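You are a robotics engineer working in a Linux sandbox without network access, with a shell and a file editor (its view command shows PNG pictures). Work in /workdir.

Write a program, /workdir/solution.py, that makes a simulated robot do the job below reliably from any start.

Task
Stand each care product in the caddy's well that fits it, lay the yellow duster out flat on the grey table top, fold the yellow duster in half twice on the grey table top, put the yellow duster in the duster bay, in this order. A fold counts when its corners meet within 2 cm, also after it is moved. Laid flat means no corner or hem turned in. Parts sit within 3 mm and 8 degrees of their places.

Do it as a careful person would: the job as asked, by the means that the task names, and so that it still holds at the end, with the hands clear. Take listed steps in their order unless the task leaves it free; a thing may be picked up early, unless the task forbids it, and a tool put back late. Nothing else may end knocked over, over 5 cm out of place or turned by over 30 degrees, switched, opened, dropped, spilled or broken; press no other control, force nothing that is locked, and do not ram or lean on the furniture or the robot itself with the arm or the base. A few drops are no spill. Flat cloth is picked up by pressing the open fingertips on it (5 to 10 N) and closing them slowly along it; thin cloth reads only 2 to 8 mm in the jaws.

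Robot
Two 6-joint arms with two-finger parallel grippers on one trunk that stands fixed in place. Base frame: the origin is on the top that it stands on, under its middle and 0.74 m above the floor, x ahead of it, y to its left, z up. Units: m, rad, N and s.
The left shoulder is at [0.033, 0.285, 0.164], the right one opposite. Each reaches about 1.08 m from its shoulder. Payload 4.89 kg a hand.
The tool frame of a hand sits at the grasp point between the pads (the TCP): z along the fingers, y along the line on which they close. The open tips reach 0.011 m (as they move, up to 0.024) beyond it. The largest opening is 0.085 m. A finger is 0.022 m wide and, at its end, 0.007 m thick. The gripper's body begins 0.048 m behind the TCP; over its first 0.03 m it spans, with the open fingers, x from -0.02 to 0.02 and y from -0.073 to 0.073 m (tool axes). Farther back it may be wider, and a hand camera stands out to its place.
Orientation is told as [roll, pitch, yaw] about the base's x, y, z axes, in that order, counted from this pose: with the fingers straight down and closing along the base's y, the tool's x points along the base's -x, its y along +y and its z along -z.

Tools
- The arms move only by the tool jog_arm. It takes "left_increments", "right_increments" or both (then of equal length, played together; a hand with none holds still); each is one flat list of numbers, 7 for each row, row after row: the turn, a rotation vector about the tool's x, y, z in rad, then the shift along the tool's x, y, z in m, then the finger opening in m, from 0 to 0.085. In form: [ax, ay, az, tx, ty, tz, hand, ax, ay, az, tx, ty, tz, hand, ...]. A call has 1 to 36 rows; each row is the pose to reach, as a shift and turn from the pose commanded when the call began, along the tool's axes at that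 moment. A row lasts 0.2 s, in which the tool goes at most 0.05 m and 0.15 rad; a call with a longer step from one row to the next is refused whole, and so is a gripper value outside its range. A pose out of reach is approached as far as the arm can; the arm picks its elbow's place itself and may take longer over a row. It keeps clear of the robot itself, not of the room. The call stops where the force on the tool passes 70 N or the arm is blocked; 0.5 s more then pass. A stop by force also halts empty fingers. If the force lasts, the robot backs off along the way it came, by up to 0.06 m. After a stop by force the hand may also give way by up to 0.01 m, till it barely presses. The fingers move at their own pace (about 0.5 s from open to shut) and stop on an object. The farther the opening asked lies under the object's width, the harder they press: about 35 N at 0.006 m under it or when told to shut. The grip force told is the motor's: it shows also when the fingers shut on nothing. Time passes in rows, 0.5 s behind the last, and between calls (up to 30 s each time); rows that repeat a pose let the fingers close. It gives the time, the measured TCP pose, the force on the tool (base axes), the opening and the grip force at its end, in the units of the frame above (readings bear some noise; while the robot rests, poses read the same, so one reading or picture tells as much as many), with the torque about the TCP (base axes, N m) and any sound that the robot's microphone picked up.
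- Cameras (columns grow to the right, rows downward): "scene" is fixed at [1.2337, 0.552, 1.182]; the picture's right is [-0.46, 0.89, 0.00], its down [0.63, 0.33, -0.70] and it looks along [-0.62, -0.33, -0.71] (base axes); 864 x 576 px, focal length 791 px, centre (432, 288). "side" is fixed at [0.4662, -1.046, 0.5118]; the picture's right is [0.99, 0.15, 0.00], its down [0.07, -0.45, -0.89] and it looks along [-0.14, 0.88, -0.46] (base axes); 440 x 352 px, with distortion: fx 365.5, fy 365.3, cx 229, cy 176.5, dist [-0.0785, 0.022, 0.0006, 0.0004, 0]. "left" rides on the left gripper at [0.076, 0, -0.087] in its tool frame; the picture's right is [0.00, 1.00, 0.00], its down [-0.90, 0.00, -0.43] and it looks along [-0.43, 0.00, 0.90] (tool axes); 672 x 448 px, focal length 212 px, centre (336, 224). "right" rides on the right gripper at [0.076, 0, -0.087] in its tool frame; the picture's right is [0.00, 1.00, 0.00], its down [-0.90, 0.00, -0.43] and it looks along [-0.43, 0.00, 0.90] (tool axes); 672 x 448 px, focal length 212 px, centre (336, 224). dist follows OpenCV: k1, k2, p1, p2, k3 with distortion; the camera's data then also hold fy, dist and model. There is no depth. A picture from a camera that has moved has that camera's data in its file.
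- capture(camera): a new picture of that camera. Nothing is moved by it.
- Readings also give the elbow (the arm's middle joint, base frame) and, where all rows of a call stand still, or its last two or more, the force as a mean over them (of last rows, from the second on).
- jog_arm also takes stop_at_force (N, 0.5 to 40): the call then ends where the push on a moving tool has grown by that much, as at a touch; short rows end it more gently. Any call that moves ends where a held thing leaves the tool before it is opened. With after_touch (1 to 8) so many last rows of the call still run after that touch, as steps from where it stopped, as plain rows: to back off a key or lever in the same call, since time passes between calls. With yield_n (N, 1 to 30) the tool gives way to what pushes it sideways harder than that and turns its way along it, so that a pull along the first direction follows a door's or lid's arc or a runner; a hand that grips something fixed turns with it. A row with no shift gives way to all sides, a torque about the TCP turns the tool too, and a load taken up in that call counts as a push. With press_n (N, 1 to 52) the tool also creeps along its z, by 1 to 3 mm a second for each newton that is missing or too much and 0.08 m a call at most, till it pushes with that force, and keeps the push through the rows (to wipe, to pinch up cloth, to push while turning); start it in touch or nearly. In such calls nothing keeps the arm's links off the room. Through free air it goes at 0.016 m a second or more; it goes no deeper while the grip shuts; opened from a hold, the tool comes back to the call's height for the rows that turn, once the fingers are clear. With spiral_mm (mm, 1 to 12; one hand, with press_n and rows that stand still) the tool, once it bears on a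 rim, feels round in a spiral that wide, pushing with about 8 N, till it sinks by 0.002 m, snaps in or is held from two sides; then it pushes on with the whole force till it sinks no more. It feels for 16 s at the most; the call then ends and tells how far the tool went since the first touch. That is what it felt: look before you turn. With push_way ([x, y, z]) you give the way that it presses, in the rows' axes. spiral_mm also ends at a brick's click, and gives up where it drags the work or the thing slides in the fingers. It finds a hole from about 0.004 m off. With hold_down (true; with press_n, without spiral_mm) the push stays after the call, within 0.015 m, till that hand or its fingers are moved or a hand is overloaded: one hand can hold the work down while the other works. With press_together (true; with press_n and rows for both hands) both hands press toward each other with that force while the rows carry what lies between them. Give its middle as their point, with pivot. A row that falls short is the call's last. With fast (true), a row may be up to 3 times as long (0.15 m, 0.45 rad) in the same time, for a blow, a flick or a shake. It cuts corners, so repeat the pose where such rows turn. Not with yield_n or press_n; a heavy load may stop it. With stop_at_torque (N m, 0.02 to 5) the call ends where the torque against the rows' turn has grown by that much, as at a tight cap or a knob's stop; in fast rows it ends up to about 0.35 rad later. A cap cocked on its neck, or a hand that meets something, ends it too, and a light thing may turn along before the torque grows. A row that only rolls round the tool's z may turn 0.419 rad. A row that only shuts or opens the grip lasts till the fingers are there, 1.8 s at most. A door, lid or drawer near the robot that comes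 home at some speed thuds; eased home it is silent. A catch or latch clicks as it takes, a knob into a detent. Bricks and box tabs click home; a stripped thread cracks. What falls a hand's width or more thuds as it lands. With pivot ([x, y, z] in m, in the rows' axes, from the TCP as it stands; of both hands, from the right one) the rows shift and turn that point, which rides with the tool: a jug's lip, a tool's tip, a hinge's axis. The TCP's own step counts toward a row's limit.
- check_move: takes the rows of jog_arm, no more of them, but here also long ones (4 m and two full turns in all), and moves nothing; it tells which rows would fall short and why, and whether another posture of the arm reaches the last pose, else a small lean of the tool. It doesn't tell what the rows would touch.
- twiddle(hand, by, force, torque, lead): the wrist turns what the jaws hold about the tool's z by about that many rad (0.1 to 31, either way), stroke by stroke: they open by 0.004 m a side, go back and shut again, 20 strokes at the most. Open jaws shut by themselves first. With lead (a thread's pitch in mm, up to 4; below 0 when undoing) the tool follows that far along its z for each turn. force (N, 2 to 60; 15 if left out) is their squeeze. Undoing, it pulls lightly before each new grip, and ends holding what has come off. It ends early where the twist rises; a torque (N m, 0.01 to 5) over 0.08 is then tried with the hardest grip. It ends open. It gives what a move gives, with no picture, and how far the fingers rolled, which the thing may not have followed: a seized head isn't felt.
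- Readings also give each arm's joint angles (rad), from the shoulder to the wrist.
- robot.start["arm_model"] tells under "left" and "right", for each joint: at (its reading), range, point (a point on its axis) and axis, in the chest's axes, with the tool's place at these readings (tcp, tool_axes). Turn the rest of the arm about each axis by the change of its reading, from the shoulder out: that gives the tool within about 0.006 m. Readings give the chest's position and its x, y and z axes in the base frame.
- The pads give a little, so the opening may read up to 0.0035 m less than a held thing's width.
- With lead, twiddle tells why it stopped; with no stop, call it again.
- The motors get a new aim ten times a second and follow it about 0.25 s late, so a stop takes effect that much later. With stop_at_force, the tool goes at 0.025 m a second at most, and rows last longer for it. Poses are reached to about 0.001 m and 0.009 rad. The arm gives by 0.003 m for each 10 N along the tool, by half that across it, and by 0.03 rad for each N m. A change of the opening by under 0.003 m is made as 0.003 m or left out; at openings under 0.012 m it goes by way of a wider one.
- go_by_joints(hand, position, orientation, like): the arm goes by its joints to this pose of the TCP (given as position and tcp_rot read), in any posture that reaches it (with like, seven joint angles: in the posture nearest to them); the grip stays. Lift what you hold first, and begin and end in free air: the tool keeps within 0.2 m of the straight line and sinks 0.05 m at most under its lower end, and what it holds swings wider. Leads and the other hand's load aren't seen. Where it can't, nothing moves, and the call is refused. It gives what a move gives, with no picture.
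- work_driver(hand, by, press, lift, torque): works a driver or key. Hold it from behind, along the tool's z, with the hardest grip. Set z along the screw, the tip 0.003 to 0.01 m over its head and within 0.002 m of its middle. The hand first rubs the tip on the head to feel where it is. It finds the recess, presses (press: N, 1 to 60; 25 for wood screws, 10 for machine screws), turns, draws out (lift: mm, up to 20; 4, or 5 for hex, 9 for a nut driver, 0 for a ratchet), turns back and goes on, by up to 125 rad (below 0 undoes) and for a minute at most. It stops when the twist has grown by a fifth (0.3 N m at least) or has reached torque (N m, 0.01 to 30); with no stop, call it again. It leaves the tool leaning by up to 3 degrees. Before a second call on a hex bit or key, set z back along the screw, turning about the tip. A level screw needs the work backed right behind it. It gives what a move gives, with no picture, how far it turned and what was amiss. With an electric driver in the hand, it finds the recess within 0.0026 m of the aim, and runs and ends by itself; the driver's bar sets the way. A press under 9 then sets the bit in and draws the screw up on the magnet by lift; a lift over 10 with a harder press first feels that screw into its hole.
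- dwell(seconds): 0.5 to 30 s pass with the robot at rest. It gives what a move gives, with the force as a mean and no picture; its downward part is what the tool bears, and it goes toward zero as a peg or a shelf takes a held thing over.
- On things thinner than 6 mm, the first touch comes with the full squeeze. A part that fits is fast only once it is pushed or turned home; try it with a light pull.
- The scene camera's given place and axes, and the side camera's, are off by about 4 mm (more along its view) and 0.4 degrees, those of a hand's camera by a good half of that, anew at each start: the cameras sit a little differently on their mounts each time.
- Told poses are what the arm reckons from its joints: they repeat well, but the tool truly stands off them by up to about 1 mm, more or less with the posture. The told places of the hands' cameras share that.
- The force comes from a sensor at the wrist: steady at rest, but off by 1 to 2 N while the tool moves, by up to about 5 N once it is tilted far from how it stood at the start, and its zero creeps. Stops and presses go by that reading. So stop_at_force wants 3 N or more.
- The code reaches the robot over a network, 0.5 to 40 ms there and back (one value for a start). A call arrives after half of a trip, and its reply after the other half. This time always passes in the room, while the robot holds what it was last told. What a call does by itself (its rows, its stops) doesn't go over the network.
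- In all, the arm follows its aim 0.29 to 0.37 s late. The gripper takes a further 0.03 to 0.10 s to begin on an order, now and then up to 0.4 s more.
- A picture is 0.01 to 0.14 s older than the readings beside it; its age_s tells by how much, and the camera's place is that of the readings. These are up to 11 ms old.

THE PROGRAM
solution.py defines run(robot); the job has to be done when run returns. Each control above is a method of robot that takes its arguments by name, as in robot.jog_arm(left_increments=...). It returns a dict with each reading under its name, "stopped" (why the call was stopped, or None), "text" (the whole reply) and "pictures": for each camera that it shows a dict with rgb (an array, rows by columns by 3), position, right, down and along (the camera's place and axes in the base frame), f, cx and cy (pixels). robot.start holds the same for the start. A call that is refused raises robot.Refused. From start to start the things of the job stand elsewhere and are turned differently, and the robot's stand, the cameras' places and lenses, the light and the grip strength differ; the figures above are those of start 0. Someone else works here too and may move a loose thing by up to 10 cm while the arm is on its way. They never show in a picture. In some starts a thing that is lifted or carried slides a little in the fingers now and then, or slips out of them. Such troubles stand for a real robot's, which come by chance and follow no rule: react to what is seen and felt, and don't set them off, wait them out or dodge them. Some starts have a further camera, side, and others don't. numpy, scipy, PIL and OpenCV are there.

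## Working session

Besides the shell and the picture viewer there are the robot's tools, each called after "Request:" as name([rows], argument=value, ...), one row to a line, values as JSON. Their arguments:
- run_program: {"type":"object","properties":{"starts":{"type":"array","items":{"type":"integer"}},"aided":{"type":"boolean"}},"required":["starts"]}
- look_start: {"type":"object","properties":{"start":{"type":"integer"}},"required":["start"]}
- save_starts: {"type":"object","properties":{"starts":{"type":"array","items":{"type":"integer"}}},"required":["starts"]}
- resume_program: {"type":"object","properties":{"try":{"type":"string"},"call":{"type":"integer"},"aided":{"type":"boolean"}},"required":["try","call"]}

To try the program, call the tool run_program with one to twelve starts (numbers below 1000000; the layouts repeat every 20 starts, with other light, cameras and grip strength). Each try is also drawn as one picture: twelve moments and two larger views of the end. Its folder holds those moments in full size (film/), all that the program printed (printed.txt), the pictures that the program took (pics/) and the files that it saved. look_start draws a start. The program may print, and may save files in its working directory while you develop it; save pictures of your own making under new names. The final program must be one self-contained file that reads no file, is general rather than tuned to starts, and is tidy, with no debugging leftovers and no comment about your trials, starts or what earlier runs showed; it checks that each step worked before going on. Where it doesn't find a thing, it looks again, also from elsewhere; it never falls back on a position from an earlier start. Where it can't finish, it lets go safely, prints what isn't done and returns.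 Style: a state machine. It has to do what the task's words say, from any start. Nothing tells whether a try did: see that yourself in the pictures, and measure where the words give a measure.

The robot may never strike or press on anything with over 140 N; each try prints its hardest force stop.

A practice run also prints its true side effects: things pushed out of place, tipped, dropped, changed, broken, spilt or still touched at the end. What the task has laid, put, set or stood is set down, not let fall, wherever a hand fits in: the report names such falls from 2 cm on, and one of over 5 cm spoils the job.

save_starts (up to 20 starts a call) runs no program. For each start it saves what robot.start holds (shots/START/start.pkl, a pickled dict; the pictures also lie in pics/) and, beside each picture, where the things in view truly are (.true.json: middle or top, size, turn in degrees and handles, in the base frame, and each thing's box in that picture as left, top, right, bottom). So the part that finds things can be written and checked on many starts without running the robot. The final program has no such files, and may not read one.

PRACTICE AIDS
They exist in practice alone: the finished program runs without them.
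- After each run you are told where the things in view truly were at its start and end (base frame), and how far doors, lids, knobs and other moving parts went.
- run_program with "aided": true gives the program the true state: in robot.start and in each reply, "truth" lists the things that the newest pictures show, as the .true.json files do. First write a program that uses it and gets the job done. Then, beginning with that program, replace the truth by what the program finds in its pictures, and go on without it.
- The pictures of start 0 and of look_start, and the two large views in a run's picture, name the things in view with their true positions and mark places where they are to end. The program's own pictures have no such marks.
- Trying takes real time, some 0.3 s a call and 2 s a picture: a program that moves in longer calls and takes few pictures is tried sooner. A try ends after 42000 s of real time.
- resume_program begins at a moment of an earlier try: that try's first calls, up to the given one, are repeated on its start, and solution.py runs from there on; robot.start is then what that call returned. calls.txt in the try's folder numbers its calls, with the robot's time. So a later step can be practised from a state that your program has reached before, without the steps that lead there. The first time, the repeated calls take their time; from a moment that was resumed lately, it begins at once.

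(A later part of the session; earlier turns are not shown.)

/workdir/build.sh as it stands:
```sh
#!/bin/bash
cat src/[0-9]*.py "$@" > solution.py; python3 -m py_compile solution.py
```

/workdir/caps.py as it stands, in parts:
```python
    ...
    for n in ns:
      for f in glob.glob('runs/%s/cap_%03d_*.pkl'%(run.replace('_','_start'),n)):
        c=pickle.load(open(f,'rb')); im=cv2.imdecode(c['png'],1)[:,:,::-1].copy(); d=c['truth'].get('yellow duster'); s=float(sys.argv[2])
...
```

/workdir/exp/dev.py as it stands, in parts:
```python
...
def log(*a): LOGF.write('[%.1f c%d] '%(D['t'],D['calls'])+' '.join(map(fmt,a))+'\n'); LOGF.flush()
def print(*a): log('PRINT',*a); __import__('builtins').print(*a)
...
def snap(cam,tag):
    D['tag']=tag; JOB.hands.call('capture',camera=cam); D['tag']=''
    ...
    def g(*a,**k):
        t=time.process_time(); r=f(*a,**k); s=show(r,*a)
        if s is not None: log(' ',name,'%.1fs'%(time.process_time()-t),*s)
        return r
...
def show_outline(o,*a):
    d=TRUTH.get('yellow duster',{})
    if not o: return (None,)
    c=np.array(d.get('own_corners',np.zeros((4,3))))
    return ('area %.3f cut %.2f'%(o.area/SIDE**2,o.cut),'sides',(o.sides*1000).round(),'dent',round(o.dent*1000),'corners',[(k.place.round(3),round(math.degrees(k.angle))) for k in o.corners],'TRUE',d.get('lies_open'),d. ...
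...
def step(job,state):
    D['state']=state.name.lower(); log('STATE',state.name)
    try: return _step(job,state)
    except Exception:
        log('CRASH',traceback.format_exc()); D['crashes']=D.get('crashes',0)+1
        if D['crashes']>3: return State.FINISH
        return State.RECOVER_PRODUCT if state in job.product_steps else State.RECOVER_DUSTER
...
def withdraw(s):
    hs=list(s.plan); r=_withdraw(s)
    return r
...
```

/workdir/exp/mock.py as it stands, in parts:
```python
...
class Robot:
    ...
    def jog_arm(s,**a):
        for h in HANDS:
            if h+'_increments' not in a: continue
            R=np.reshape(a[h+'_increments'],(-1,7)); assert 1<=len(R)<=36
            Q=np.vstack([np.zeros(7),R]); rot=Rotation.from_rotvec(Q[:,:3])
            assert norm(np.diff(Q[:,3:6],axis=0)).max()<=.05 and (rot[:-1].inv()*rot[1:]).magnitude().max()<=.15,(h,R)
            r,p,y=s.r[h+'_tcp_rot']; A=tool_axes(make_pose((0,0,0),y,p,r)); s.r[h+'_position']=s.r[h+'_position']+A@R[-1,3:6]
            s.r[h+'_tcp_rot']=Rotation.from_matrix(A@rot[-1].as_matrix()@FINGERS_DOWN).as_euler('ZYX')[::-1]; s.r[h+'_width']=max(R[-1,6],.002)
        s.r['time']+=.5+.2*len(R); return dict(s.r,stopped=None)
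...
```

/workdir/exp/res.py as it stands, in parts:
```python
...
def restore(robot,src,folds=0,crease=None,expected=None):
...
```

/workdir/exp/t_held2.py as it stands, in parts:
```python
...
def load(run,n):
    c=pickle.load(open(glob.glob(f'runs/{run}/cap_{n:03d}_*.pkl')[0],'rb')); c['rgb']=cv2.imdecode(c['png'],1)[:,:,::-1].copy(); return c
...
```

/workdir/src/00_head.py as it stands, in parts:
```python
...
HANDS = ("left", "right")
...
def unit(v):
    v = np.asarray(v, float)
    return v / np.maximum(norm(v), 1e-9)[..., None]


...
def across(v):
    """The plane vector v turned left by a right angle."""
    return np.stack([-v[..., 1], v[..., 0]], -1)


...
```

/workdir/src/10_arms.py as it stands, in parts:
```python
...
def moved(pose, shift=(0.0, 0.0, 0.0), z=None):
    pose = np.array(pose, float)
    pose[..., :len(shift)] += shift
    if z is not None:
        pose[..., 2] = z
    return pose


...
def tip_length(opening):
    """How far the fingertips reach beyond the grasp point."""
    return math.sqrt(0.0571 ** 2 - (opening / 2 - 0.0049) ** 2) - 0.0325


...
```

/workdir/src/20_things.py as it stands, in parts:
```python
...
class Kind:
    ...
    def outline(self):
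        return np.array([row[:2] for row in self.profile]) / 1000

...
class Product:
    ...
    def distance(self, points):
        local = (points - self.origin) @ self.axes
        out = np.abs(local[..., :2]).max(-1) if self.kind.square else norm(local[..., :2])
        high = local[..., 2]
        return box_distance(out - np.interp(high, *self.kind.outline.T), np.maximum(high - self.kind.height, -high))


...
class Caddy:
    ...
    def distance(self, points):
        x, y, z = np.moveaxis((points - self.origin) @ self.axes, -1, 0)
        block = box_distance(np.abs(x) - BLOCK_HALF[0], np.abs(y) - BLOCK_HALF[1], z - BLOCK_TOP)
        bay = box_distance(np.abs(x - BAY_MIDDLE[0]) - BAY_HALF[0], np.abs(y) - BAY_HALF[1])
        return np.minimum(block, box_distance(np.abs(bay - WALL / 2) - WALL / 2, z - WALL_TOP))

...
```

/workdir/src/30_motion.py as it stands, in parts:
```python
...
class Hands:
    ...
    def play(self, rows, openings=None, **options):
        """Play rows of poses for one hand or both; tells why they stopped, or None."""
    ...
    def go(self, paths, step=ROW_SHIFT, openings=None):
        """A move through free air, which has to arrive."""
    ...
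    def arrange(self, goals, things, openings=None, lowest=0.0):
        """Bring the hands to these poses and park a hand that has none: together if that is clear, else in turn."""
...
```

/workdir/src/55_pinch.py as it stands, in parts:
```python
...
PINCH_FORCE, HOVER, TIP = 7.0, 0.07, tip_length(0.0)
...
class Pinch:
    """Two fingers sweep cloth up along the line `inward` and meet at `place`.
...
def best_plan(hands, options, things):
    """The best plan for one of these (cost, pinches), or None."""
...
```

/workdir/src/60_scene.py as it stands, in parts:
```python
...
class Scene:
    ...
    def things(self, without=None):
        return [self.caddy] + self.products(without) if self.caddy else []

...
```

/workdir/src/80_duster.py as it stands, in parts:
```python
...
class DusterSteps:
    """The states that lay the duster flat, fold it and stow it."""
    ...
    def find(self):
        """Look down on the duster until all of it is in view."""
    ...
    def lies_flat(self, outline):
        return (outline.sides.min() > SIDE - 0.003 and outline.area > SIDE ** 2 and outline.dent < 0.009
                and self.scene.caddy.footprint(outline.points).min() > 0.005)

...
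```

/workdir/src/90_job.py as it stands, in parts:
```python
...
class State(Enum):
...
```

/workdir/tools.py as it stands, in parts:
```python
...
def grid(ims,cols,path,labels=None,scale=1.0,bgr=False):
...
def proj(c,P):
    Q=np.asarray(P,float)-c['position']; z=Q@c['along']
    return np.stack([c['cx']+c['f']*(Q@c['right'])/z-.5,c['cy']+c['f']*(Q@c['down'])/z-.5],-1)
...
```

View /workdir/v/g.png

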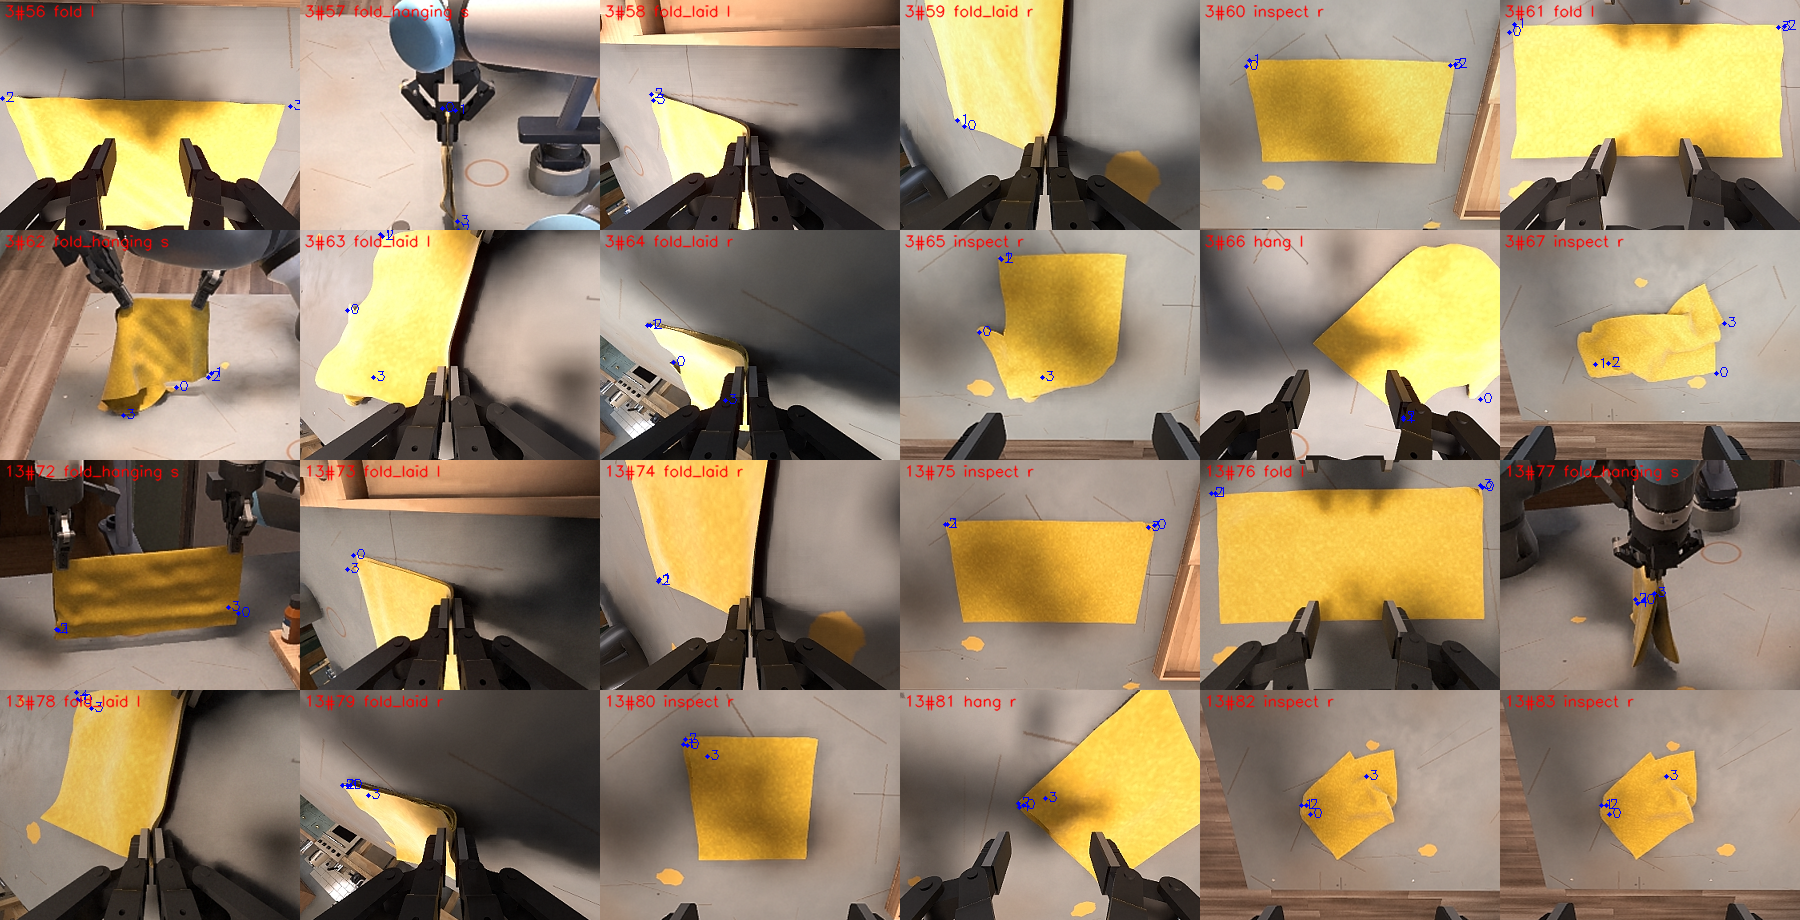

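```bash
cd /workdir; cat > exp/foldlog.py <<'E'
import sys,re,glob
for run in sorted(glob.glob('runs/%s_start*'%sys.argv[1])):
    L=open(run+'/log.txt').read().splitlines(); st=None
    for i,l in enumerate(L):
        if ' STATE ' in l: st=l.split()[-1]
        if st=='FOLD' and 'best_plan' in l and 'None' not in l:
            P=eval(l.split('s ',1)[1].replace('left','"l"').replace('right','"r"'))
            ws=[]; 
            for m in L[i+1:i+25]:
                if 'press_n' in m and not ws: ws.append(re.findall(r' w ([\d.]+)',m)); z=[eval(x)[2] for x in re.findall(r' [lr] (\[.*?\])',m)]
                elif ws and ' jog ' in m and len(ws)<4: ws.append(re.findall(r' w ([\d.]+)',m))
                if 'FOLDED' in m: print(run[5:],l.split(']')[0],'f',m.split()[3],'gap',m.split()[6],'lean',[(p[0],p[3],round(p[1][0],2),round(p[1][1],2)) for p in P],'z',z,[[round(float(x)*1000,1) for x in w] for w in ws]); break
E
python3 exp/foldlog.py 016; ls runs | tr '\n' ' '; sed -n 1,60p exp/f2.py | cut -c1-200
```

```text
016_start10 [511.9 c284 f 1 gap 6 lean [('l', -0.0, 0.38, 0.15), ('r', 0.0, 0.38, -0.15)] z [0.0257, 0.0255] [[2.5, 2.5], [2.5, 2.5], [2.5, 2.5], [20.3, 20.3]]
016_start10 [536.5 c297 f 2 gap 20 lean [('l', 0.45, 0.42, 0.0), ('r', -0.45, 0.3, 0.0)] z [0.027, 0.028] [[6.1, 5.5], [5.1, 5.1], [4.7, 5.5], [19.9, 19.9]]
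016_start13 [474.9 c245 f 1 gap 19 lean [('l', -0.0, 0.37, 0.14), ('r', 0.0, 0.38, -0.15)] z [0.0254, 0.0259] [[2.4, 2.4], [2.4, 2.4], [2.4, 2.4], [20.3, 20.3]]
016_start13 [496.1 c258 f 2 gap 32 lean [('l', 0.45, 0.42, -0.0), ('r', -0.45, 0.3, 0.0)] z [0.0278, 0.0281] [[2.4, 6.7], [2.4, 6.4], [2.4, 6.4], [20.0, 20.3]]
016_start14 [328.8 c179 f 1 gap 7 lean [('l', -0.0, 0.39, 0.15), ('r', 0.0, 0.39, -0.14)] z [0.026, 0.0257] [[2.4, 2.4], [2.4, 2.4], [2.4, 2.4], [19.9, 20.4]]
016_start14 [350.4 c192 f 2 gap 27 lean [('l', 0.45, 0.42, -0.0), ('r', -0.45, 0.31, -0.0)] z [0.0279, 0.0281] [[6.5, 3.2], [3.6, 2.9], [4.0, 2.4], [19.9, 19.9]]
016_start16 [547.5 c293 f 1 gap 7 lean [('l', -0.0, 0.38, 0.15), ('r', 0.0, 0.38, -0.14)] z [0.0256, 0.0253] [[2.3, 2.3], [2.3, 2.3], [2.3, 2.3], [20.0, 19.3]]
016_start16 [570.1 c306 f 2 gap 27 lean [('l', 0.45, 0.42, -0.0), ('r', -0.45, 0.3, 0.0)] z [0.0272, 0.028] [[6.8, 3.2], [4.9, 3.2], [4.9, 3.2], [19.6, 20.3]]
016_start2 [928.6 c449 f 1 gap 18 lean [('l', -0.0, 0.36, 0.15), ('r', 0.0, 0.37, -0.15)] z [0.0259, 0.0256] [[2.4, 2.4], [1.9, 2.4], [1.9, 2.4], [20.5, 20.5]]
016_start2 [951.6 c462 f 2 gap 38 lean [('l', 0.45, 0.42, 0.0), ('r', -0.45, 0.31, 0.0)] z [0.0273, 0.029] [[1.9, 5.1], [1.9, 2.7], [1.9, 2.7], [19.7, 19.7]]
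016_start3 [336.1 c180 f 1 gap 12 lean [('l', -0.0, 0.38, 0.11), ('r', 0.0, 0.39, -0.18)] z [0.0252, 0.0256] [[2.5, 2.5], [2.5, 2.5], [2.5, 2.5], [19.9, 19.9]]
016_start3 [364.0 c193 f 2 gap 173 lean [('l', 0.45, 0.42, 0.0), ('r', -0.45, 0.3, 0.0)] z [0.0274, 0.0286] [[2.0, 2.5], [2.0, 2.5], [2.0, 2.5], [19.9, 19.9]]
016_start3 [564.6 c283 f 1 gap 10 lean [('l', -0.0, 0.37, 0.15), ('r', 0.0, 0.38, -0.14)] z [0.0255, 0.0257] [[2.5, 2.5], [2.0, 2.5], [2.0, 2.5], [19.9, 20.4]]
016_start3 [585.9 c296 f 2 gap 18 lean [('l', 0.45, 0.42, 0.0), ('r', -0.45, 0.31, 0.0)] z [0.0274, 0.029] [[3.1, 5.9], [3.1, 3.6], [3.1, 3.6], [19.6, 20.4]]
016_start4 [739.1 c363 f 1 gap 11 lean [('l', -0.0, 0.38, 0.15), ('r', 0.0, 0.38, -0.14)] z [0.026, 0.0253] [[2.4, 2.4], [2.4, 2.4], [2.4, 2.4], [20.4, 20.4]]
016_start4 [761.5 c376 f 2 gap 22 lean [('l', 0.45, 0.42, 0.0), ('r', -0.45, 0.31, -0.0)] z [0.0283, 0.0283] [[3.6, 3.2], [3.6, 3.2], [3.6, 3.6], [20.1, 20.1]]
016_start6 [1204.9 c576 f 1 gap 7 lean [('l', -0.0, 0.38, 0.06), ('r', 0.0, 0.38, -0.24)] z [0.0257, 0.0262] [[2.2, 2.2], [2.2, 2.2], [2.2, 2.2], [20.0, 20.0]]
016_start6 [1227.2 c589 f 2 gap 14 lean [('l', 0.45, 0.42, -0.1), ('r', -0.45, 0.3, -0.1)] z [0.0281, 0.0285] [[3.7, 4.1], [3.7, 4.1], [3.7, 4.1], [19.6, 19.6]]
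016_start7 [482.3 c252 f 1 gap 7 lean [('l', -0.0, 0.39, 0.15), ('r', 0.0, 0.39, -0.15)] z [0.0258, 0.0257] [[2.5, 2.5], [2.5, 2.5], [2.5, 2.5], [20.5, 20.0]]
016_start7 [503.7 c265 f 2 gap 129 lean [('l', 0.45, 0.42, -0.0), ('r', -0.45, 0.31, -0.0)] z [0.0279, 0.0281] [[5.5, 2.5], [5.5, 2.5], [5.5, 2.5], [20.0, 20.5]]
016_start7 [1193.8 c581 f 1 gap 12 lean [('l', -0.0, 0.38, 0.13), ('r', 0.0, 0.39, -0.16)] z [0.0255, 0.0258] [[2.5, 2.5], [2.5, 2.5], [2.5, 2.5], [20.0, 19.5]]
016_start7 [1214.7 c594 f 2 gap 110 lean [('l', 0.45, 0.42, -0.0), ('r', -0.45, 0.31, -0.0)] z [0.0272, 0.0283] [[6.0, 2.5], [3.2, 2.5], [3.5, 2.5], [20.5, 20.5]]
016_start8 [422.5 c223 f 1 gap 9 lean [('l', -0.0, 0.36, 0.14), ('r', 0.0, 0.37, -0.15)] z [0.0256, 0.0258] [[2.4, 2.4], [2.4, 2.4], [2.4, 2.4], [20.0, 20.4]]
016_start8 [445.8 c236 f 2 gap 38 lean [('l', 0.45, 0.42, -0.0), ('r', -0.45, 0.31, -0.0)] z [0.0276, 0.0282] [[6.8, 2.8], [2.8, 2.8], [3.2, 2.8], [20.0, 19.6]]
016_start8 [945.6 c463 f 1 gap 12 lean [('l', -0.0, 0.37, 0.14), ('r', 0.0, 0.36, -0.15)] z [0.0259, 0.0257] [[2.4, 2.4], [2.4, 2.4], [2.4, 2.4], [20.0, 20.0]]
016_start8 [968.9 c476 f 2 gap 187 lean [('l', 0.45, 0.43, -0.0), ('r', -0.45, 0.31, -0.01)] z [0.0285, 0.0278] [[6.8, 2.4], [2.0, 2.4], [2.0, 2.4], [20.0, 20.4]]
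016_start9 [752.9 c372 f 1 gap 16 lean [('l', -0.0, 0.37, 0.14), ('r', 0.0, 0.38, -0.15)] z [0.0261, 0.0261] [[2.4, 2.4], [2.4, 2.4], [2.4, 2.4], [20.0, 20.0]]
016_start9 [780.3 c385 f 2 gap 21 lean [('l', 0.45, 0.42, 0.0), ('r', -0.45, 0.31, 0.0)] z [0.0285, 0.0293] [[4.0, 4.8], [2.0, 4.4], [2.0, 4.4], [20.0, 20.4]]
002_start0 003_start0 003_start6 004_start0 004_start1 004_start12 004_start14 004_start15 004_start2 004_start3 004_start4 004_start5 004_start6 004_start7 004_start9 005_start6 006_start6 007_start0 007_start1 007_start10 007_start12 007_start13 007_start16 007_start17 007_start2 007_start3 007_start4 007_start6 007_start8 008_start0 008_start1 008_start11 008_start12 008_start14 008_start17 008_start19 008_start3 008_start5 008_start6 008_start7 008_start9 009_start1 010_start1 011_start1 012_start1 013_start1 014_start1 015_start1 016_start10 016_start11 016_start13 016_start14 016_start16 016_start2 016_start3 016_start4 016_start6 016_start7 016_start8 016_start9 RUN=int(re.findall(r'(\d+)_start',os.getcwd())[-1]); V=(0,2)[RUN%2]
STOW_DEPTH=.034
if V==0: Workspace.stows=stows2
_fw=DusterSteps.folded_well
def folded_well(s,o): log('FOLDED?',s.folds,_fw(s,o)); return True
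DusterSteps.folded_well=folded_well
def lay(s):
    side('hanging'); H=s.hands
    for h in s.plan: snap(h,'hanging')
    _lay(s); side('laid')
    for h in s.plan: snap(h,'laid')
DusterSteps.lay=lay
_sweep=DusterSteps.sweep
def sweep(s):
    if V==0: _sweep(s)
    else:
        H=s.hands; (h,(p,P)),=s.plan.items(); f=np.clip(np.arange(-1,10)/8,0,1); w=p.opening*(1-f); rows=[]
        sgn=1 if tool_axes(P[1])[:2,1]@p.inward<0 else -1
        for x,b in zip(w,np.arcsin(np.minimum(.005/np.maximum(w,.001),.3))):
            q=P[1].copy(); q[5]=sgn*b
            if tool_axes(q)[:2,2]@p.inward<0: q[5]*=-1
            q[:3]=at_height(p.place-p.inward*x/2*math.cos(b),.004+x/2*math.sin(b)+.007*math.sin(b))-tip_length(x)*tool_axes(q)[:,2]; rows.append(q)
        H.go({h:rows[0]}); H.play({h:np.array(rows)},{h:w},press_n=7,push_way=(-UP@tool_axes(rows[0])).tolist())
    side('pinched'); snap('left','pinched')
DusterSteps.sweep=sweep
def run(robot):
    restore(robot,'008_start1',2,(0,1),np.array([.375,-.06])); log('VARIANT',V); go_on(State.INSPECT,3); D['state']='end'; side('')
```

```bash
cd /workdir; python3 seq.py 016 4,9,7,16 3 9 0.0022 9
```

```text
(no output)
```

View /workdir/v/g.png

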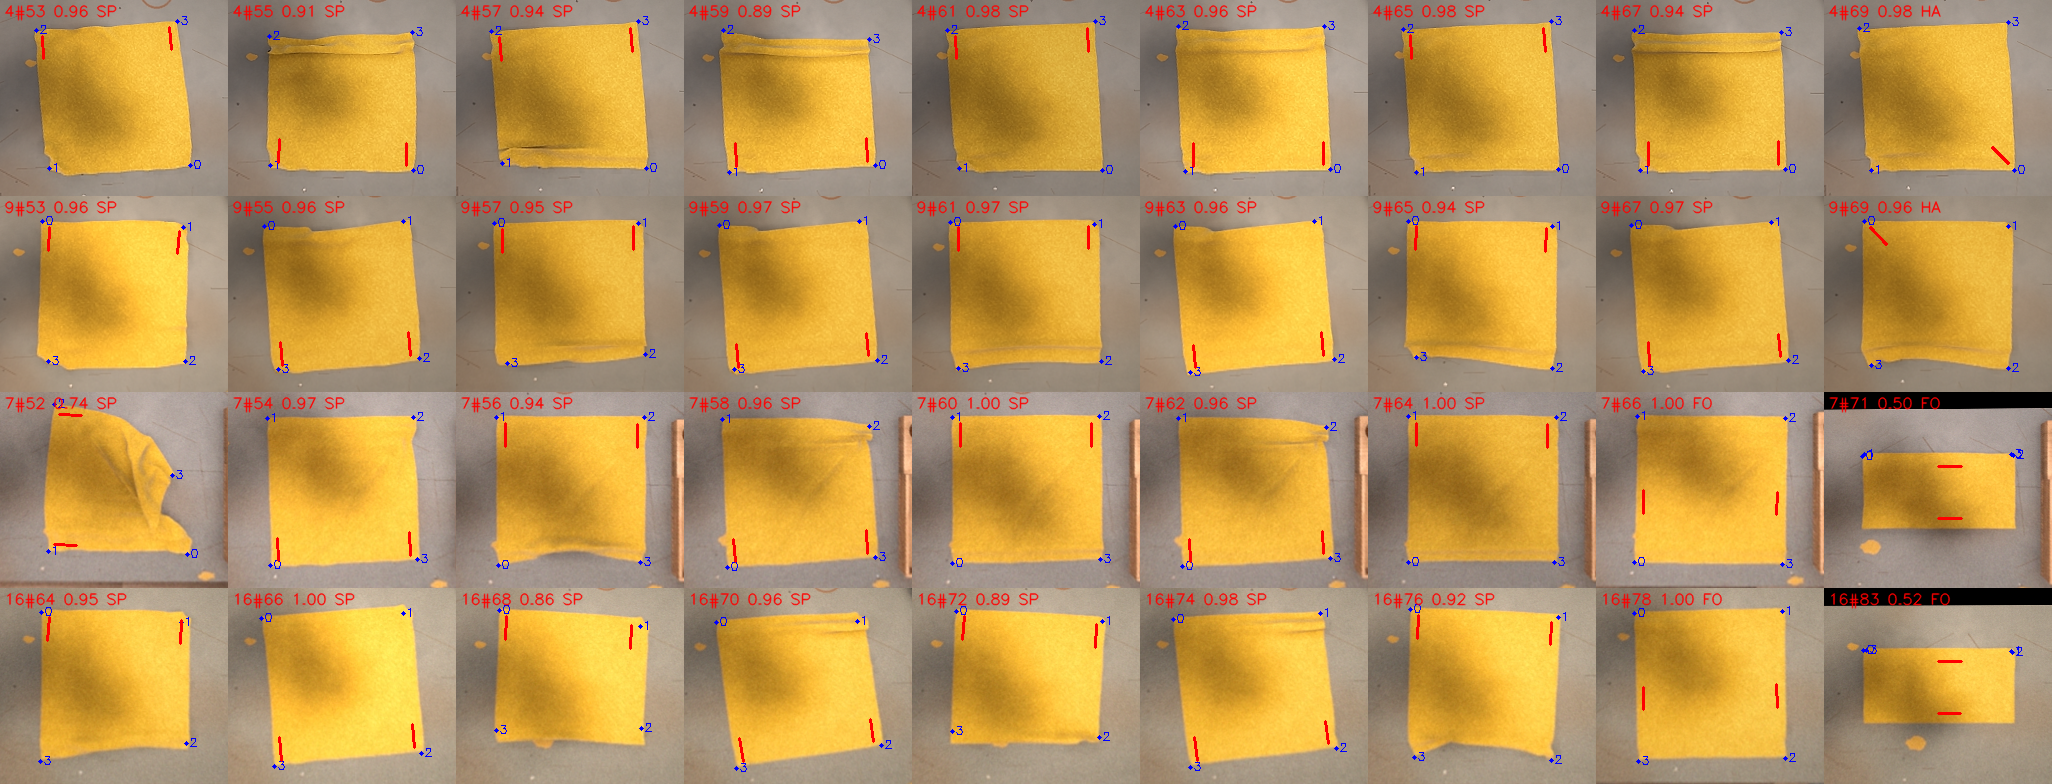

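```bash
cd /workdir; cat > zc.py <<'E'
"""zc.py cols run:caps:corner ... : zoom on a true corner"""
import sys,glob,tools,cv2,numpy as np,pickle
ims=[];lab=[]
for spec in sys.argv[2:]:
    run,rng,k=spec.split(':'); ns=[n for r in rng.split(',') for n in range(int(r.split('-')[0]),int(r.split('-')[-1])+1)]
    for n in ns:
      for f in glob.glob('runs/%s/cap_%03d_*.pkl'%(run.replace('_','_start'),n)):
        c=pickle.load(open(f,'rb')); im=cv2.imdecode(c['png'],1)[:,:,::-1].copy(); d=c['truth'].get('yellow duster'); p=np.array(d['own_corners'][int(k)])
        depth=(p-c['position'])@c['along']
        if depth<.02: continue
        m=tools.proj(c,p); s=depth/c['f']/.0006
        if not(0<m[0]<im.shape[1] and 0<m[1]<im.shape[0]): continue
        A=np.array([[s,0,110-s*m[0]],[0,s,110-s*m[1]]]); im=cv2.warpAffine(im,A,(220,220),flags=cv2.INTER_CUBIC); cv2.circle(im,(110,110),2,(0,0,255),-1)
        ims.append(im); lab.append('%s#%d %s z%.0f'%(run[4:],n,c['tag'][:6],p[2]*1000))
tools.grid(ims,int(sys.argv[1]),'v/g.png',lab,1)
E
python3 zc.py 9 016_4:53-69,85-95:1 016_9:53-62:0
```

```text
(no output)
```

View /workdir/v/g.png

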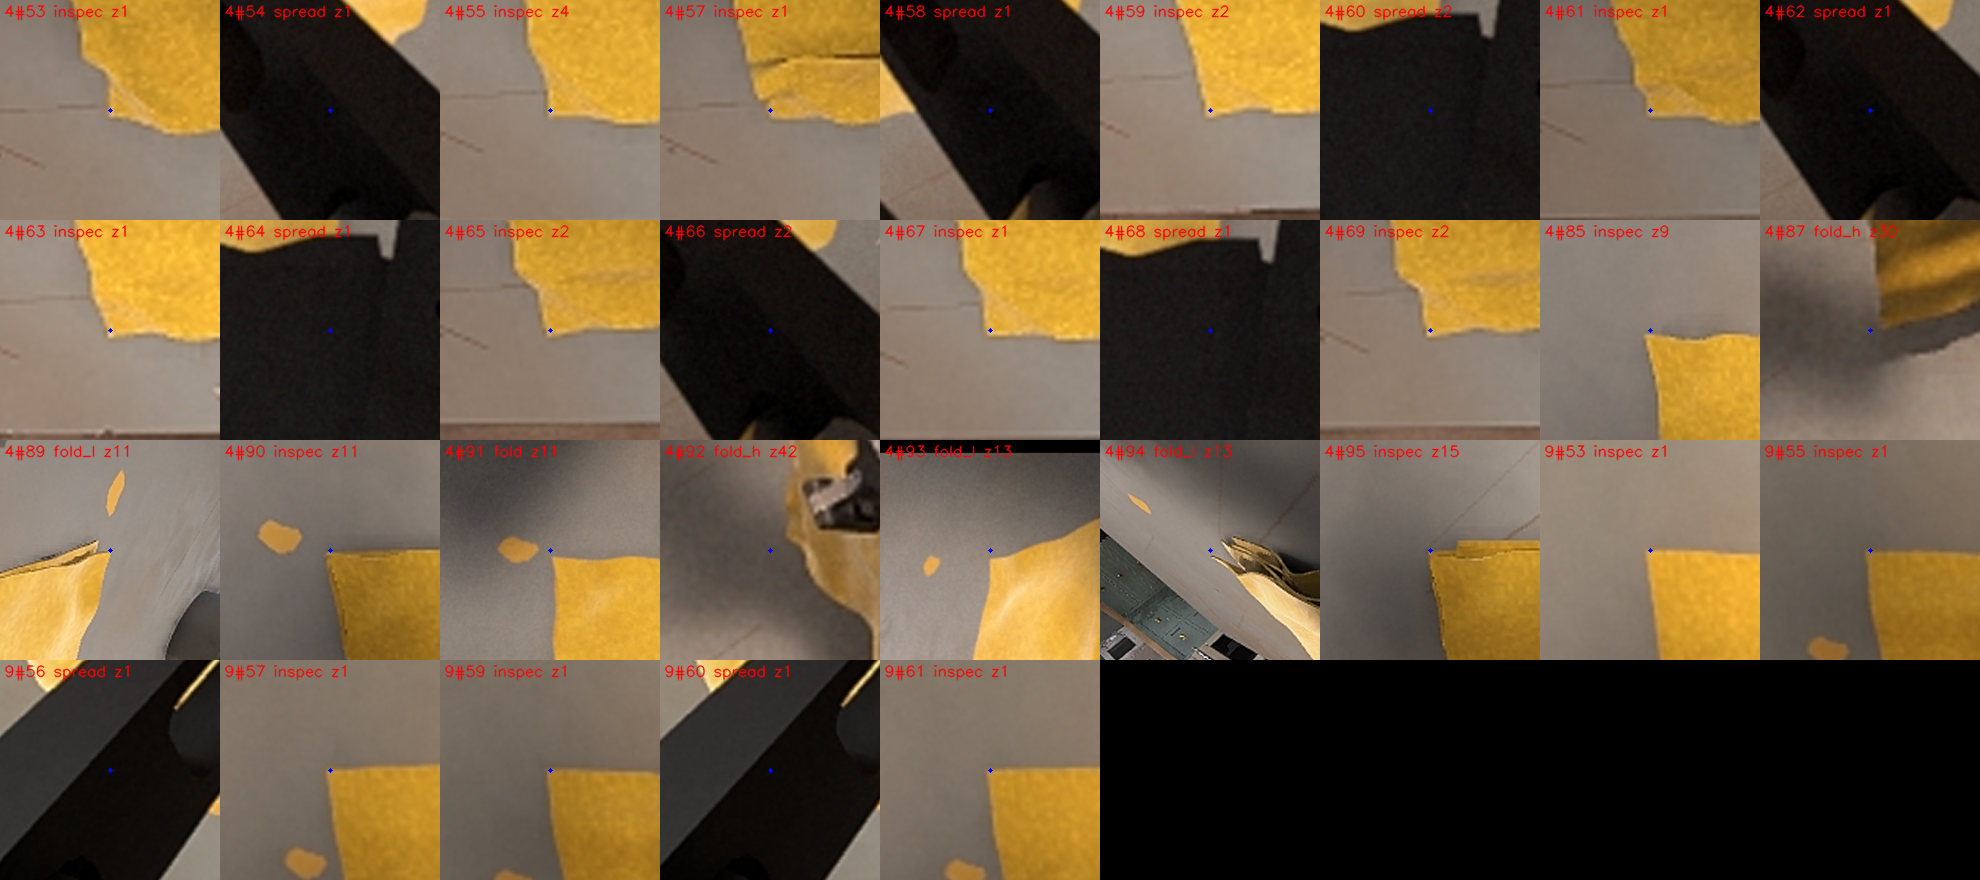

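```bash
cd /workdir; grep -n "cap 53 \|cap 55 " runs/016_start4/log.txt; awk '/cap 53 /,/cap 55 /' runs/016_start4/log.txt | cut -c1-260; sed -n 1,12p runs/016_start4/calls.txt | cut -c1-150; grep -n "def tip_length" -A6 src/*.py; sed -n 1,149p src/10_arms.py
```

```text
311:[296.6 c166]   cap 53 right inspect
331:[323.1 c178]   cap 55 right inspect
[296.6 c166]   cap 53 right inspect
[296.6 c166]   find 0.4s area 1.007 cut 0.00 sides [316.0, 320.0, 324.0, 324.0] dent 15 corners [[[0.211, -0.186], 89], [[0.473, -0.163], 174], [[0.51, -0.151], 133], [[0.505, 0.158], 106], [[0.187, 0.128], 95]] TRUE 0.96 0.019 [[0.504, 0.158, 0.002], [0.511, 
[296.6 c166]   lies_flat 0.0s False
[296.6 c166]   next_to_unfold 0.0s SPREAD [-2.3966, -1.5903, -0.9383]
[296.6 c166] STATE SPREAD
[296.6 c166]   best_plan 0.0s [[left, [0.2497, 0.116], [0.997, 0.0774], 0.0, [0.2497, 0.116, 0.0244, -1.4933, -0.0, 0.0], [0.279, 0.1423, 0.0404, -1.5708, -0.0, 0.0]], [right, [0.2695, -0.1648], [0.997, 0.0774], 0.0, [0.2695, -0.1648, 0.0244, -1.4933, -0.0, 0.
[300.8 c167]   jog 13   l [0.2243, 0.1145, 0.0954, -1.491, 0.0, 0.002] w 0.0503 F [0.5, 0.0, 0.3] r [0.2447, -0.1668, 0.0962, -1.49, 0.002, -0.003] w 0.0503 F [1.3, -0.5, 1.0]
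[300.8 c168]   cap 54 left spread
[300.8 c168]   changed 0.0s 0.0037
[302.1 c169]   jog 2   l [0.2244, 0.1142, 0.0259, -1.489, -0.002, 0.002] w 0.0503 F [0.6, 0.1, 0.7] r [0.2439, -0.1669, 0.026, -1.489, 0.0, -0.005] w 0.0503 F [1.0, -0.7, 1.2]
[305.0 c170]   jog 11 {'press_n': 7.0}  l [0.2494, 0.1154, 0.0264, -1.492, -0.004, 0.002] w 0.0068 F [-2.0, -0.2, 9.0] r [0.2692, -0.1643, 0.0255, -1.492, 0.002, -0.002] w 0.0032 F [-2.1, 0.5, 10.6]
[308.9 c171]   jog 16   l [0.639, 0.1432, 0.3212, -1.567, -0.003, -0.007] w 0.0024 F [-0.1, -0.5, -0.2] r [0.6371, -0.142, 0.3211, -1.574, -0.004, -0.01] w 0.0032 F [1.0, -0.6, 1.2]
[308.9 c171]   draw_taut 0.0s [[0.0, 0.0, 0.0], [0.0, 0.0, 0.0]]
[313.0 c172]   jog 17   l [0.2785, 0.1426, 0.0401, -1.567, -0.003, -0.007] w 0.0024 F [0.9, 0.2, 0.3] r [0.2768, -0.1424, 0.0407, -1.574, -0.003, -0.005] w 0.0032 F [1.0, 0.8, 1.0]
[314.3 c173]   jog 3   l [0.2947, 0.1425, 0.028, -1.567, -0.003, -0.009] w 0.0024 F [-1.3, -1.9, 4.1] r [0.2925, -0.1427, 0.0281, -1.574, -0.003, -0.007] w 0.0032 F [1.0, 2.2, 1.7]
[316.2 c174]   jog 6 {'press_n': 3.0}  l [0.2732, 0.1429, 0.0275, -1.567, -0.003, -0.007] w 0.0024 F [1.7, -2.2, 1.2] r [0.271, -0.1426, 0.027, -1.574, -0.004, -0.005] w 0.0032 F [2.5, 1.8, 3.6]
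[318.7 c175]   jog 9 {'press_n': 3.0}  l [0.2465, 0.1425, 0.0233, -1.567, -0.002, -0.005] w 0.0524 F [0.8, 0.2, 0.1] r [0.2446, -0.143, 0.0237, -1.573, -0.003, -0.005] w 0.052 F [2.4, -0.3, 0.8]
[320.0 c176]   jog 3   l [0.247, 0.1427, 0.103, -1.567, -0.004, -0.003] w 0.0524 F [-0.3, 0.2, -0.3] r [0.2446, -0.1426, 0.1034, -1.573, -0.002, -0.005] w 0.052 F [1.3, -0.3, 0.5]
[320.0 c176] STATE INSPECT
[323.1 c177]   jog 12   l [0.5012, 0.5009, 0.3996, 0.002, 0.004, -0.005] w 0.0852 F [-0.2, 0.4, 0.2] r [0.362, 0.0005, 0.3869, -0.004, 0.003, -0.007] w 0.0848 F [1.1, 0.4, 0.2]
[323.1 c178]   cap 55 right inspect
1 1.5 s jog_arm
2 1.8 s capture
3 2.5 s capture
4 4.5 s jog_arm
5 4.7 s capture
6 7.8 s jog_arm
7 8.1 s capture
8 13.7 s jog_arm
9 14.0 s capture
10 17.4 s jog_arm
11 17.7 s capture
12 19.4 s jog_arm
src/10_arms.py:31:def tip_length(opening):
src/10_arms.py-32-    """How far the fingertips reach beyond the grasp point."""
src/10_arms.py-33-    return math.sqrt(0.0571 ** 2 - (opening / 2 - 0.0049) ** 2) - 0.0325
src/10_arms.py-34-
src/10_arms.py-35-
src/10_arms.py-36-def strung(links):
src/10_arms.py-37-    """Balls (centres, radii) along links given as (start, end, count, radius)."""
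# ---------------------------------------------------------------- the arms

UPPER_ARM, FOREARM, WRIST_LINK, TOOL_LENGTH = 0.425, 0.392, 0.1, 0.242
SHOULDER_SIDE, FOREARM_SIDE, WRIST_SIDE = 0.138, 0.007, 0.134
WRIST_TURN = 2.95
FINGERS_DOWN = np.diag([-1.0, 1.0, -1.0])
MAST = [((0.0, 0.0, 0.03), (-0.02, 0.0, 0.09), 3, 0.048),
        ((-0.02, 0.0, 0.10), (-0.24, 0.0, 1.0), 24, 0.030)]


def make_pose(place, yaw=0.0, pitch=0.0, roll=0.0):
    place = np.asarray(place, float)
    parts = np.broadcast_arrays(place[..., 0], place[..., 1], place[..., 2], yaw, pitch, roll)
    return np.stack(parts, -1)


def moved(pose, shift=(0.0, 0.0, 0.0), z=None):
    pose = np.array(pose, float)
    pose[..., :len(shift)] += shift
    if z is not None:
        pose[..., 2] = z
    return pose


def tool_axes(pose):
    pose = np.asarray(pose, float)
    turn = Rotation.from_euler("ZYX", pose.reshape(-1, 6)[:, 3:]).as_matrix()
    return (turn @ FINGERS_DOWN).reshape(pose.shape[:-1] + (3, 3))


def tip_length(opening):
    """How far the fingertips reach beyond the grasp point."""
    return math.sqrt(0.0571 ** 2 - (opening / 2 - 0.0049) ** 2) - 0.0325


def strung(links):
    """Balls (centres, radii) along links given as (start, end, count, radius)."""
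    centres = [np.linspace(a, b, n, axis=-2) for a, b, n, _ in links]
    radii = [np.full(n, r) for _, _, n, r in links]
    return np.concatenate(centres, -2), np.concatenate(radii)


def joined(*balls):
    return np.concatenate([c for c, _ in balls], -2), np.concatenate([r for _, r in balls])


def ball_gap(a, b):
    """The least distance between two sets of balls."""
    (p, r), (q, s) = a, b
    square = dot(p, p)[..., None] + dot(q, q)[..., None, :] - 2 * p @ np.swapaxes(q, -1, -2)
    return (np.sqrt(np.maximum(square, 0)) - r[:, None] - s).min((-1, -2))


def carried(balls, pose):
    """Balls given in the tool frame, with the tool at this pose."""
    return pose[..., None, :3] + balls[0] @ np.swapaxes(tool_axes(pose), -1, -2), balls[1]


def bottom(balls):
    return (balls[0][..., 2] - balls[1]).min(-1)


def finger_balls(opening):
    """Both fingers with their links, in the tool frame."""
    half, tip = opening / 2, tip_length(opening)
    knuckle = (0.055 + 0.008 * opening / OPEN, -0.063 - 0.024 * opening / OPEN)
    links = []
    for x, y in itertools.product((-1, 1), repeat=2):
        pad, joint = y * (half + 0.0035), (0.007 * x, y * (half + 0.024), tip - 0.051)
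        links += [((0.007 * x, pad, tip - 0.004), (0.007 * x, pad, tip - 0.034), 4, 0.005),
                  ((0.007 * x, y * (half + 0.010), tip - 0.040), joint, 2, 0.009),
                  (joint, (0.007 * x, y * knuckle[0], knuckle[1]), 3, 0.011),
                  ((0.013 * x, y * (half + 0.008), tip - 0.046), (0.013 * x, y * 0.014, -0.075), 3, 0.008)]
    return strung(links)


PALM = strung([((0, -0.028, -0.068), (0, 0.028, -0.068), 3, 0.021),
               ((0, 0, -0.105), (0, 0, -0.20), 4, 0.042),
               ((-0.046, -0.01, -0.092), (-0.046, 0.01, -0.092), 2, 0.022),
               ((0.055, 0, -0.108), (0.080, 0, -0.094), 2, 0.020)])


class Arm:
    """Closed-form kinematics of one arm, elbow up, for one pose or many."""

    def __init__(self, start, hand):
        self.foot = np.add(start["chest position"], start["arm_model"][hand]["point"][0])
        self.inward = -1.0 if hand == "left" else 1.0

    def heading(self, pose):
        wrist = pose[..., :3] - TOOL_LENGTH * tool_axes(pose)[..., 2] - self.foot
        side = np.arcsin(WRIST_SIDE / np.maximum(norm(wrist[..., :2]), WRIST_SIDE))
        return bearing(wrist) - self.inward * side

    def unwound(self, pose):
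        pose = np.array(pose, float)
        heading = self.heading(pose)
        pose[..., 3] = heading + wrap(pose[..., 3] - heading)
        return pose

    def body(self, pose, opening):
        """The arm's parts as balls, and the slack (m) left to its reach and joints."""
        pose = np.asarray(pose, float)
        axes, heading = tool_axes(pose), self.heading(pose)
        fingers = axes[..., 2]
        ahead = at_height(direction(heading), 0.0)
        side = self.inward * np.cross(UP, ahead)
        link = unit(np.cross(fingers, self.inward * side))
        wrist = pose[..., :3] - TOOL_LENGTH * fingers
        bend = wrist - WRIST_LINK * link
        out, high = dot(bend - self.foot, ahead), bend[..., 2] - self.foot[2]
        span = np.hypot(out, high)
        cosine = (UPPER_ARM ** 2 + span ** 2 - FOREARM ** 2) / (2 * UPPER_ARM * np.maximum(span, 1e-3))
        lean = np.arctan2(out, high) - np.arccos(np.clip(cosine, -1, 1))
        foot = np.broadcast_to(self.foot, ahead.shape)
        elbow = foot + UPPER_ARM * (np.sin(lean)[..., None] * ahead + np.cos(lean)[..., None] * UP)
        end = bend - (WRIST_SIDE - FOREARM_SIDE) * side
        slack = np.minimum.reduce([
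            UPPER_ARM + FOREARM - 0.006 - span, span - 0.14, 0.2 * (lean + 1.55),
            norm((wrist - self.foot)[..., :2]) - WRIST_SIDE - 0.015,
            0.2 * (WRIST_TURN - np.abs(pose[..., 3] - heading))])
        return {
            "slack": slack,
            "fingers": carried(finger_balls(opening), pose),
            "palm": carried(PALM, pose),
            "wrist": strung([(wrist, wrist - 0.02 * fingers, 2, 0.046),
                             (wrist, bend - 0.02 * link, 4, 0.044),
                             (bend, end - 0.02 * side, 4, 0.044)]),
            "forearm": strung([(end, elbow + FOREARM_SIDE * side, 10, 0.047)]),
            "trunk": strung([(foot - 0.15 * UP, foot - 0.11 * UP, 2, 0.076),
                             (foot - 0.06 * UP, foot + 0.02 * UP, 3, 0.064),
                             (foot, foot + 0.165 * side, 5, 0.064),
                             (foot + SHOULDER_SIDE * side, elbow + SHOULDER_SIDE * side, 11, 0.056),
                             (elbow, elbow + 0.165 * side, 4, 0.064)]),
        }


def whole(body):
    return joined(*(body[part] for part in ("fingers", "palm", "wrist", "forearm", "trunk")))


def own_gap(body):
    """The room that an arm keeps from its limits, from itself, from the mast and from the table."""
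    hand = joined(body["fingers"], body["palm"])
    return np.minimum.reduce([body["slack"] + 0.02, ball_gap(joined(hand, body["wrist"]), body["trunk"]),
                              ball_gap(hand, body["forearm"]), ball_gap(whole(body), strung(MAST)),
                              bottom(body["fingers"]) + 0.04, bottom(joined(body["palm"], body["wrist"])) + 0.005])
```

```bash
cd /workdir; cp -r src old/src_after016; cat > exp/x1.py <<'E'
def variant():
    q=open('/workdir/exp/queue.txt').read().split('\n'); open('/workdir/exp/queue.txt','w').write('\n'.join(q[1:])); log('VARIANT',q[0]); return eval('dict(%s)'%q[0])
V={}
def both(tag):
    if V.get('pics'):
        for h in JOB.duster.plan: snap(h,tag)
def release_hem(s):
    hands, outward = s.hands, {hand: s.outward(hand) for hand in s.plan}; F=V.get('force',6.0)
    both('landed')
    hands.go({hand: moved(hands.aim[hand], (*-0.016 * outward[hand], -0.013)) for hand in outward}, 0.01)
    both('tucked')
    shares, common = np.array([0, 0, 0.25, 0.5, 0.75, 1]), np.mean(list(outward.values()), 0)
    hands.play({hand: [moved(hands.aim[hand], share * (0.016 * way + 0.006 * common)) for share in shares] for hand, way in outward.items()}, press_n=F)
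    both('drawn')
    rows, openings = {}, {}
    for hand, way in outward.items():
        openings[hand] = np.clip(np.arange(-1, 11) / 8, 0, 1) * (s.plan[hand][0].opening + 0.002)
        rows[hand] = np.array([moved(hands.aim[hand], (*opening * .5*way, tip_length(opening) - TIP)) for opening in openings[hand]])
    hands.play(rows, openings, press_n=F)
    both('opened')
    V['pics']=max(V.get('pics',0)-1,0)
    return s.withdraw()
DusterSteps.release_hem=release_hem
def smooth(s,a,b,depth=.004,pull=.05,apart=.008,force=5):
    D['state']='smooth'; log('STATE SMOOTH'); hands=s.hands; things=s.scene.things(); along=unit(b-a); body=across(along); pinches=[]
    for c,w in ((a,along),(b,-along)):
        line=c+.010*w+np.arange(-.02,.04,.001)[:,None]*body; p=line[np.argmax(s.outline.distance(line)<0)]+depth*body
        pinches.append(Pinch(p,body,0.0,False,way=np.array([[*(p-pull*body-apart*w),0,0,0]])))
    plan=best_plan(hands,[(0,pinches)],things)
    hands.arrange({h:q[0] for h,(_,q) in plan.items()},things,dict.fromkeys(plan,0.0)); s.plan=plan
    hands.go({h:moved(q[1],(0,0,.003)) for h,(_,q) in plan.items()})
    f=np.clip(np.arange(-2,7)/6,0,1)[:,None]
    hands.play({h:hands.aim[h]+f*(q[3]-q[2]) for h,(_,q) in plan.items()},press_n=force)
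    s.expected=s.withdraw()+.16*body
def hem_towards(s,way):
    fr=s.outline.frame; n=np.roll(fr,-1,0); i=np.argmin(across(unit(n-fr))@way); return fr[i],n[i]
def look(s):
    D['state']='inspect'; log('STATE INSPECT'); s.outline=s.find(); s.expected=s.outline.middle; return s.lies_flat(s.outline)
def run(robot):
    V.update(variant()); restore(robot,'016_start4'); s=JOB.duster; H=s.hands; D['state']='spread'
    H.opening=dict.fromkeys(HANDS,0.0)
    s.plan={h:(Pinch(np.zeros(2),np.array([1.,0]),way=np.zeros((1,5))),None) for h in HANDS}; s.heading=np.array([-1.,0]); s.moves=[State.SPREAD]
    s.expected=s.release_hem()-.11*s.heading; look(s)
    for act in V.get('acts',''):
        if act=='+': smooth(s,*hem_towards(s,np.array([1.,0])))
        if act=='-': smooth(s,*hem_towards(s,np.array([-1.,0])))
        if act=='S': JOB.step(State.SPREAD)
        if act=='F': JOB.step(State.FOLD)
        look(s)
E
./build.sh exp/dev.py exp/res.py exp/x1.py; printf 'pics=2,acts="+S+S-"\n' > exp/queue.txt; ls shots
```

```text
0
1
10
11
12
13
14
15
16
17
18
19
2
3
4
5
6
7
8
9
```

Request:
resume_program(try="016_start4", call=172, aided=true)

```text
start 4: the program ran to its end; ended at 415 s after 64 calls; force stops 0; side effects: none; picture: runs/017_start4/film.png
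truly, at the start (base frame, m): oak oil bottle middle [0.12, -0.176, 0.053], turned -69.0 degrees; touch-up paint pot middle [0.313, -0.306, 0.03], turned 118.0 degrees; wax brush middle [0.2, -0.114, 0.053], turned 82.0 degrees; scratch pen middle [0.252, -0.201, 0.038], turned 115.0 degrees; beeswax tin middle [0.453, -0.138, 0.022], turned -169.0 degrees; glue bottle middle [0.37, -0.071, 0.044], turned 171.0 degrees; wax filler stick middle [0.487, -0.249, 0.03], turned 126.0 degrees; yellow duster middle [0.343, 0.08, 0.019], its own corners [[0.348, -0.016, 0.001], [0.301, 0.112, 0.004], [0.386, 0.199, 0.001], [0.392, 0.011, 0.001]], 28% lying open; grey table top top [0.25, 0.1, 0.0], turned 90.0 degrees; duster bay top [0.442, 0.43, 0.006], turned 90.0 degrees; oak caddy middle [0.385, 0.43, 0.017], turned 90.0 degrees
truly, at the end (base frame, m): oak oil bottle middle [0.251, 0.35, 0.059], turned -68.0 degrees; touch-up paint pot middle [0.254, 0.507, 0.036], turned 88.0 degrees; wax brush middle [0.243, 0.404, 0.059], turned 172.0 degrees; scratch pen middle [0.243, 0.449, 0.044], turned 85.0 degrees; beeswax tin middle [0.301, 0.43, 0.028], turned -168.0 degrees; glue bottle middle [0.311, 0.356, 0.05], turned 169.0 degrees; wax filler stick middle [0.312, 0.504, 0.036], turned 90.0 degrees; yellow duster middle [0.324, -0.002, 0.001], its own corners [[0.495, 0.155, 0.001], [0.479, -0.171, 0.004], [0.154, -0.16, 0.001], [0.169, 0.167, 0.001]], 100% lying open; grey table top top [0.25, 0.1, 0.0], turned 90.0 degrees; duster bay top [0.442, 0.43, 0.006], turned 90.0 degrees; oak caddy middle [0.385, 0.43, 0.017], turned 90.0 degrees
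```

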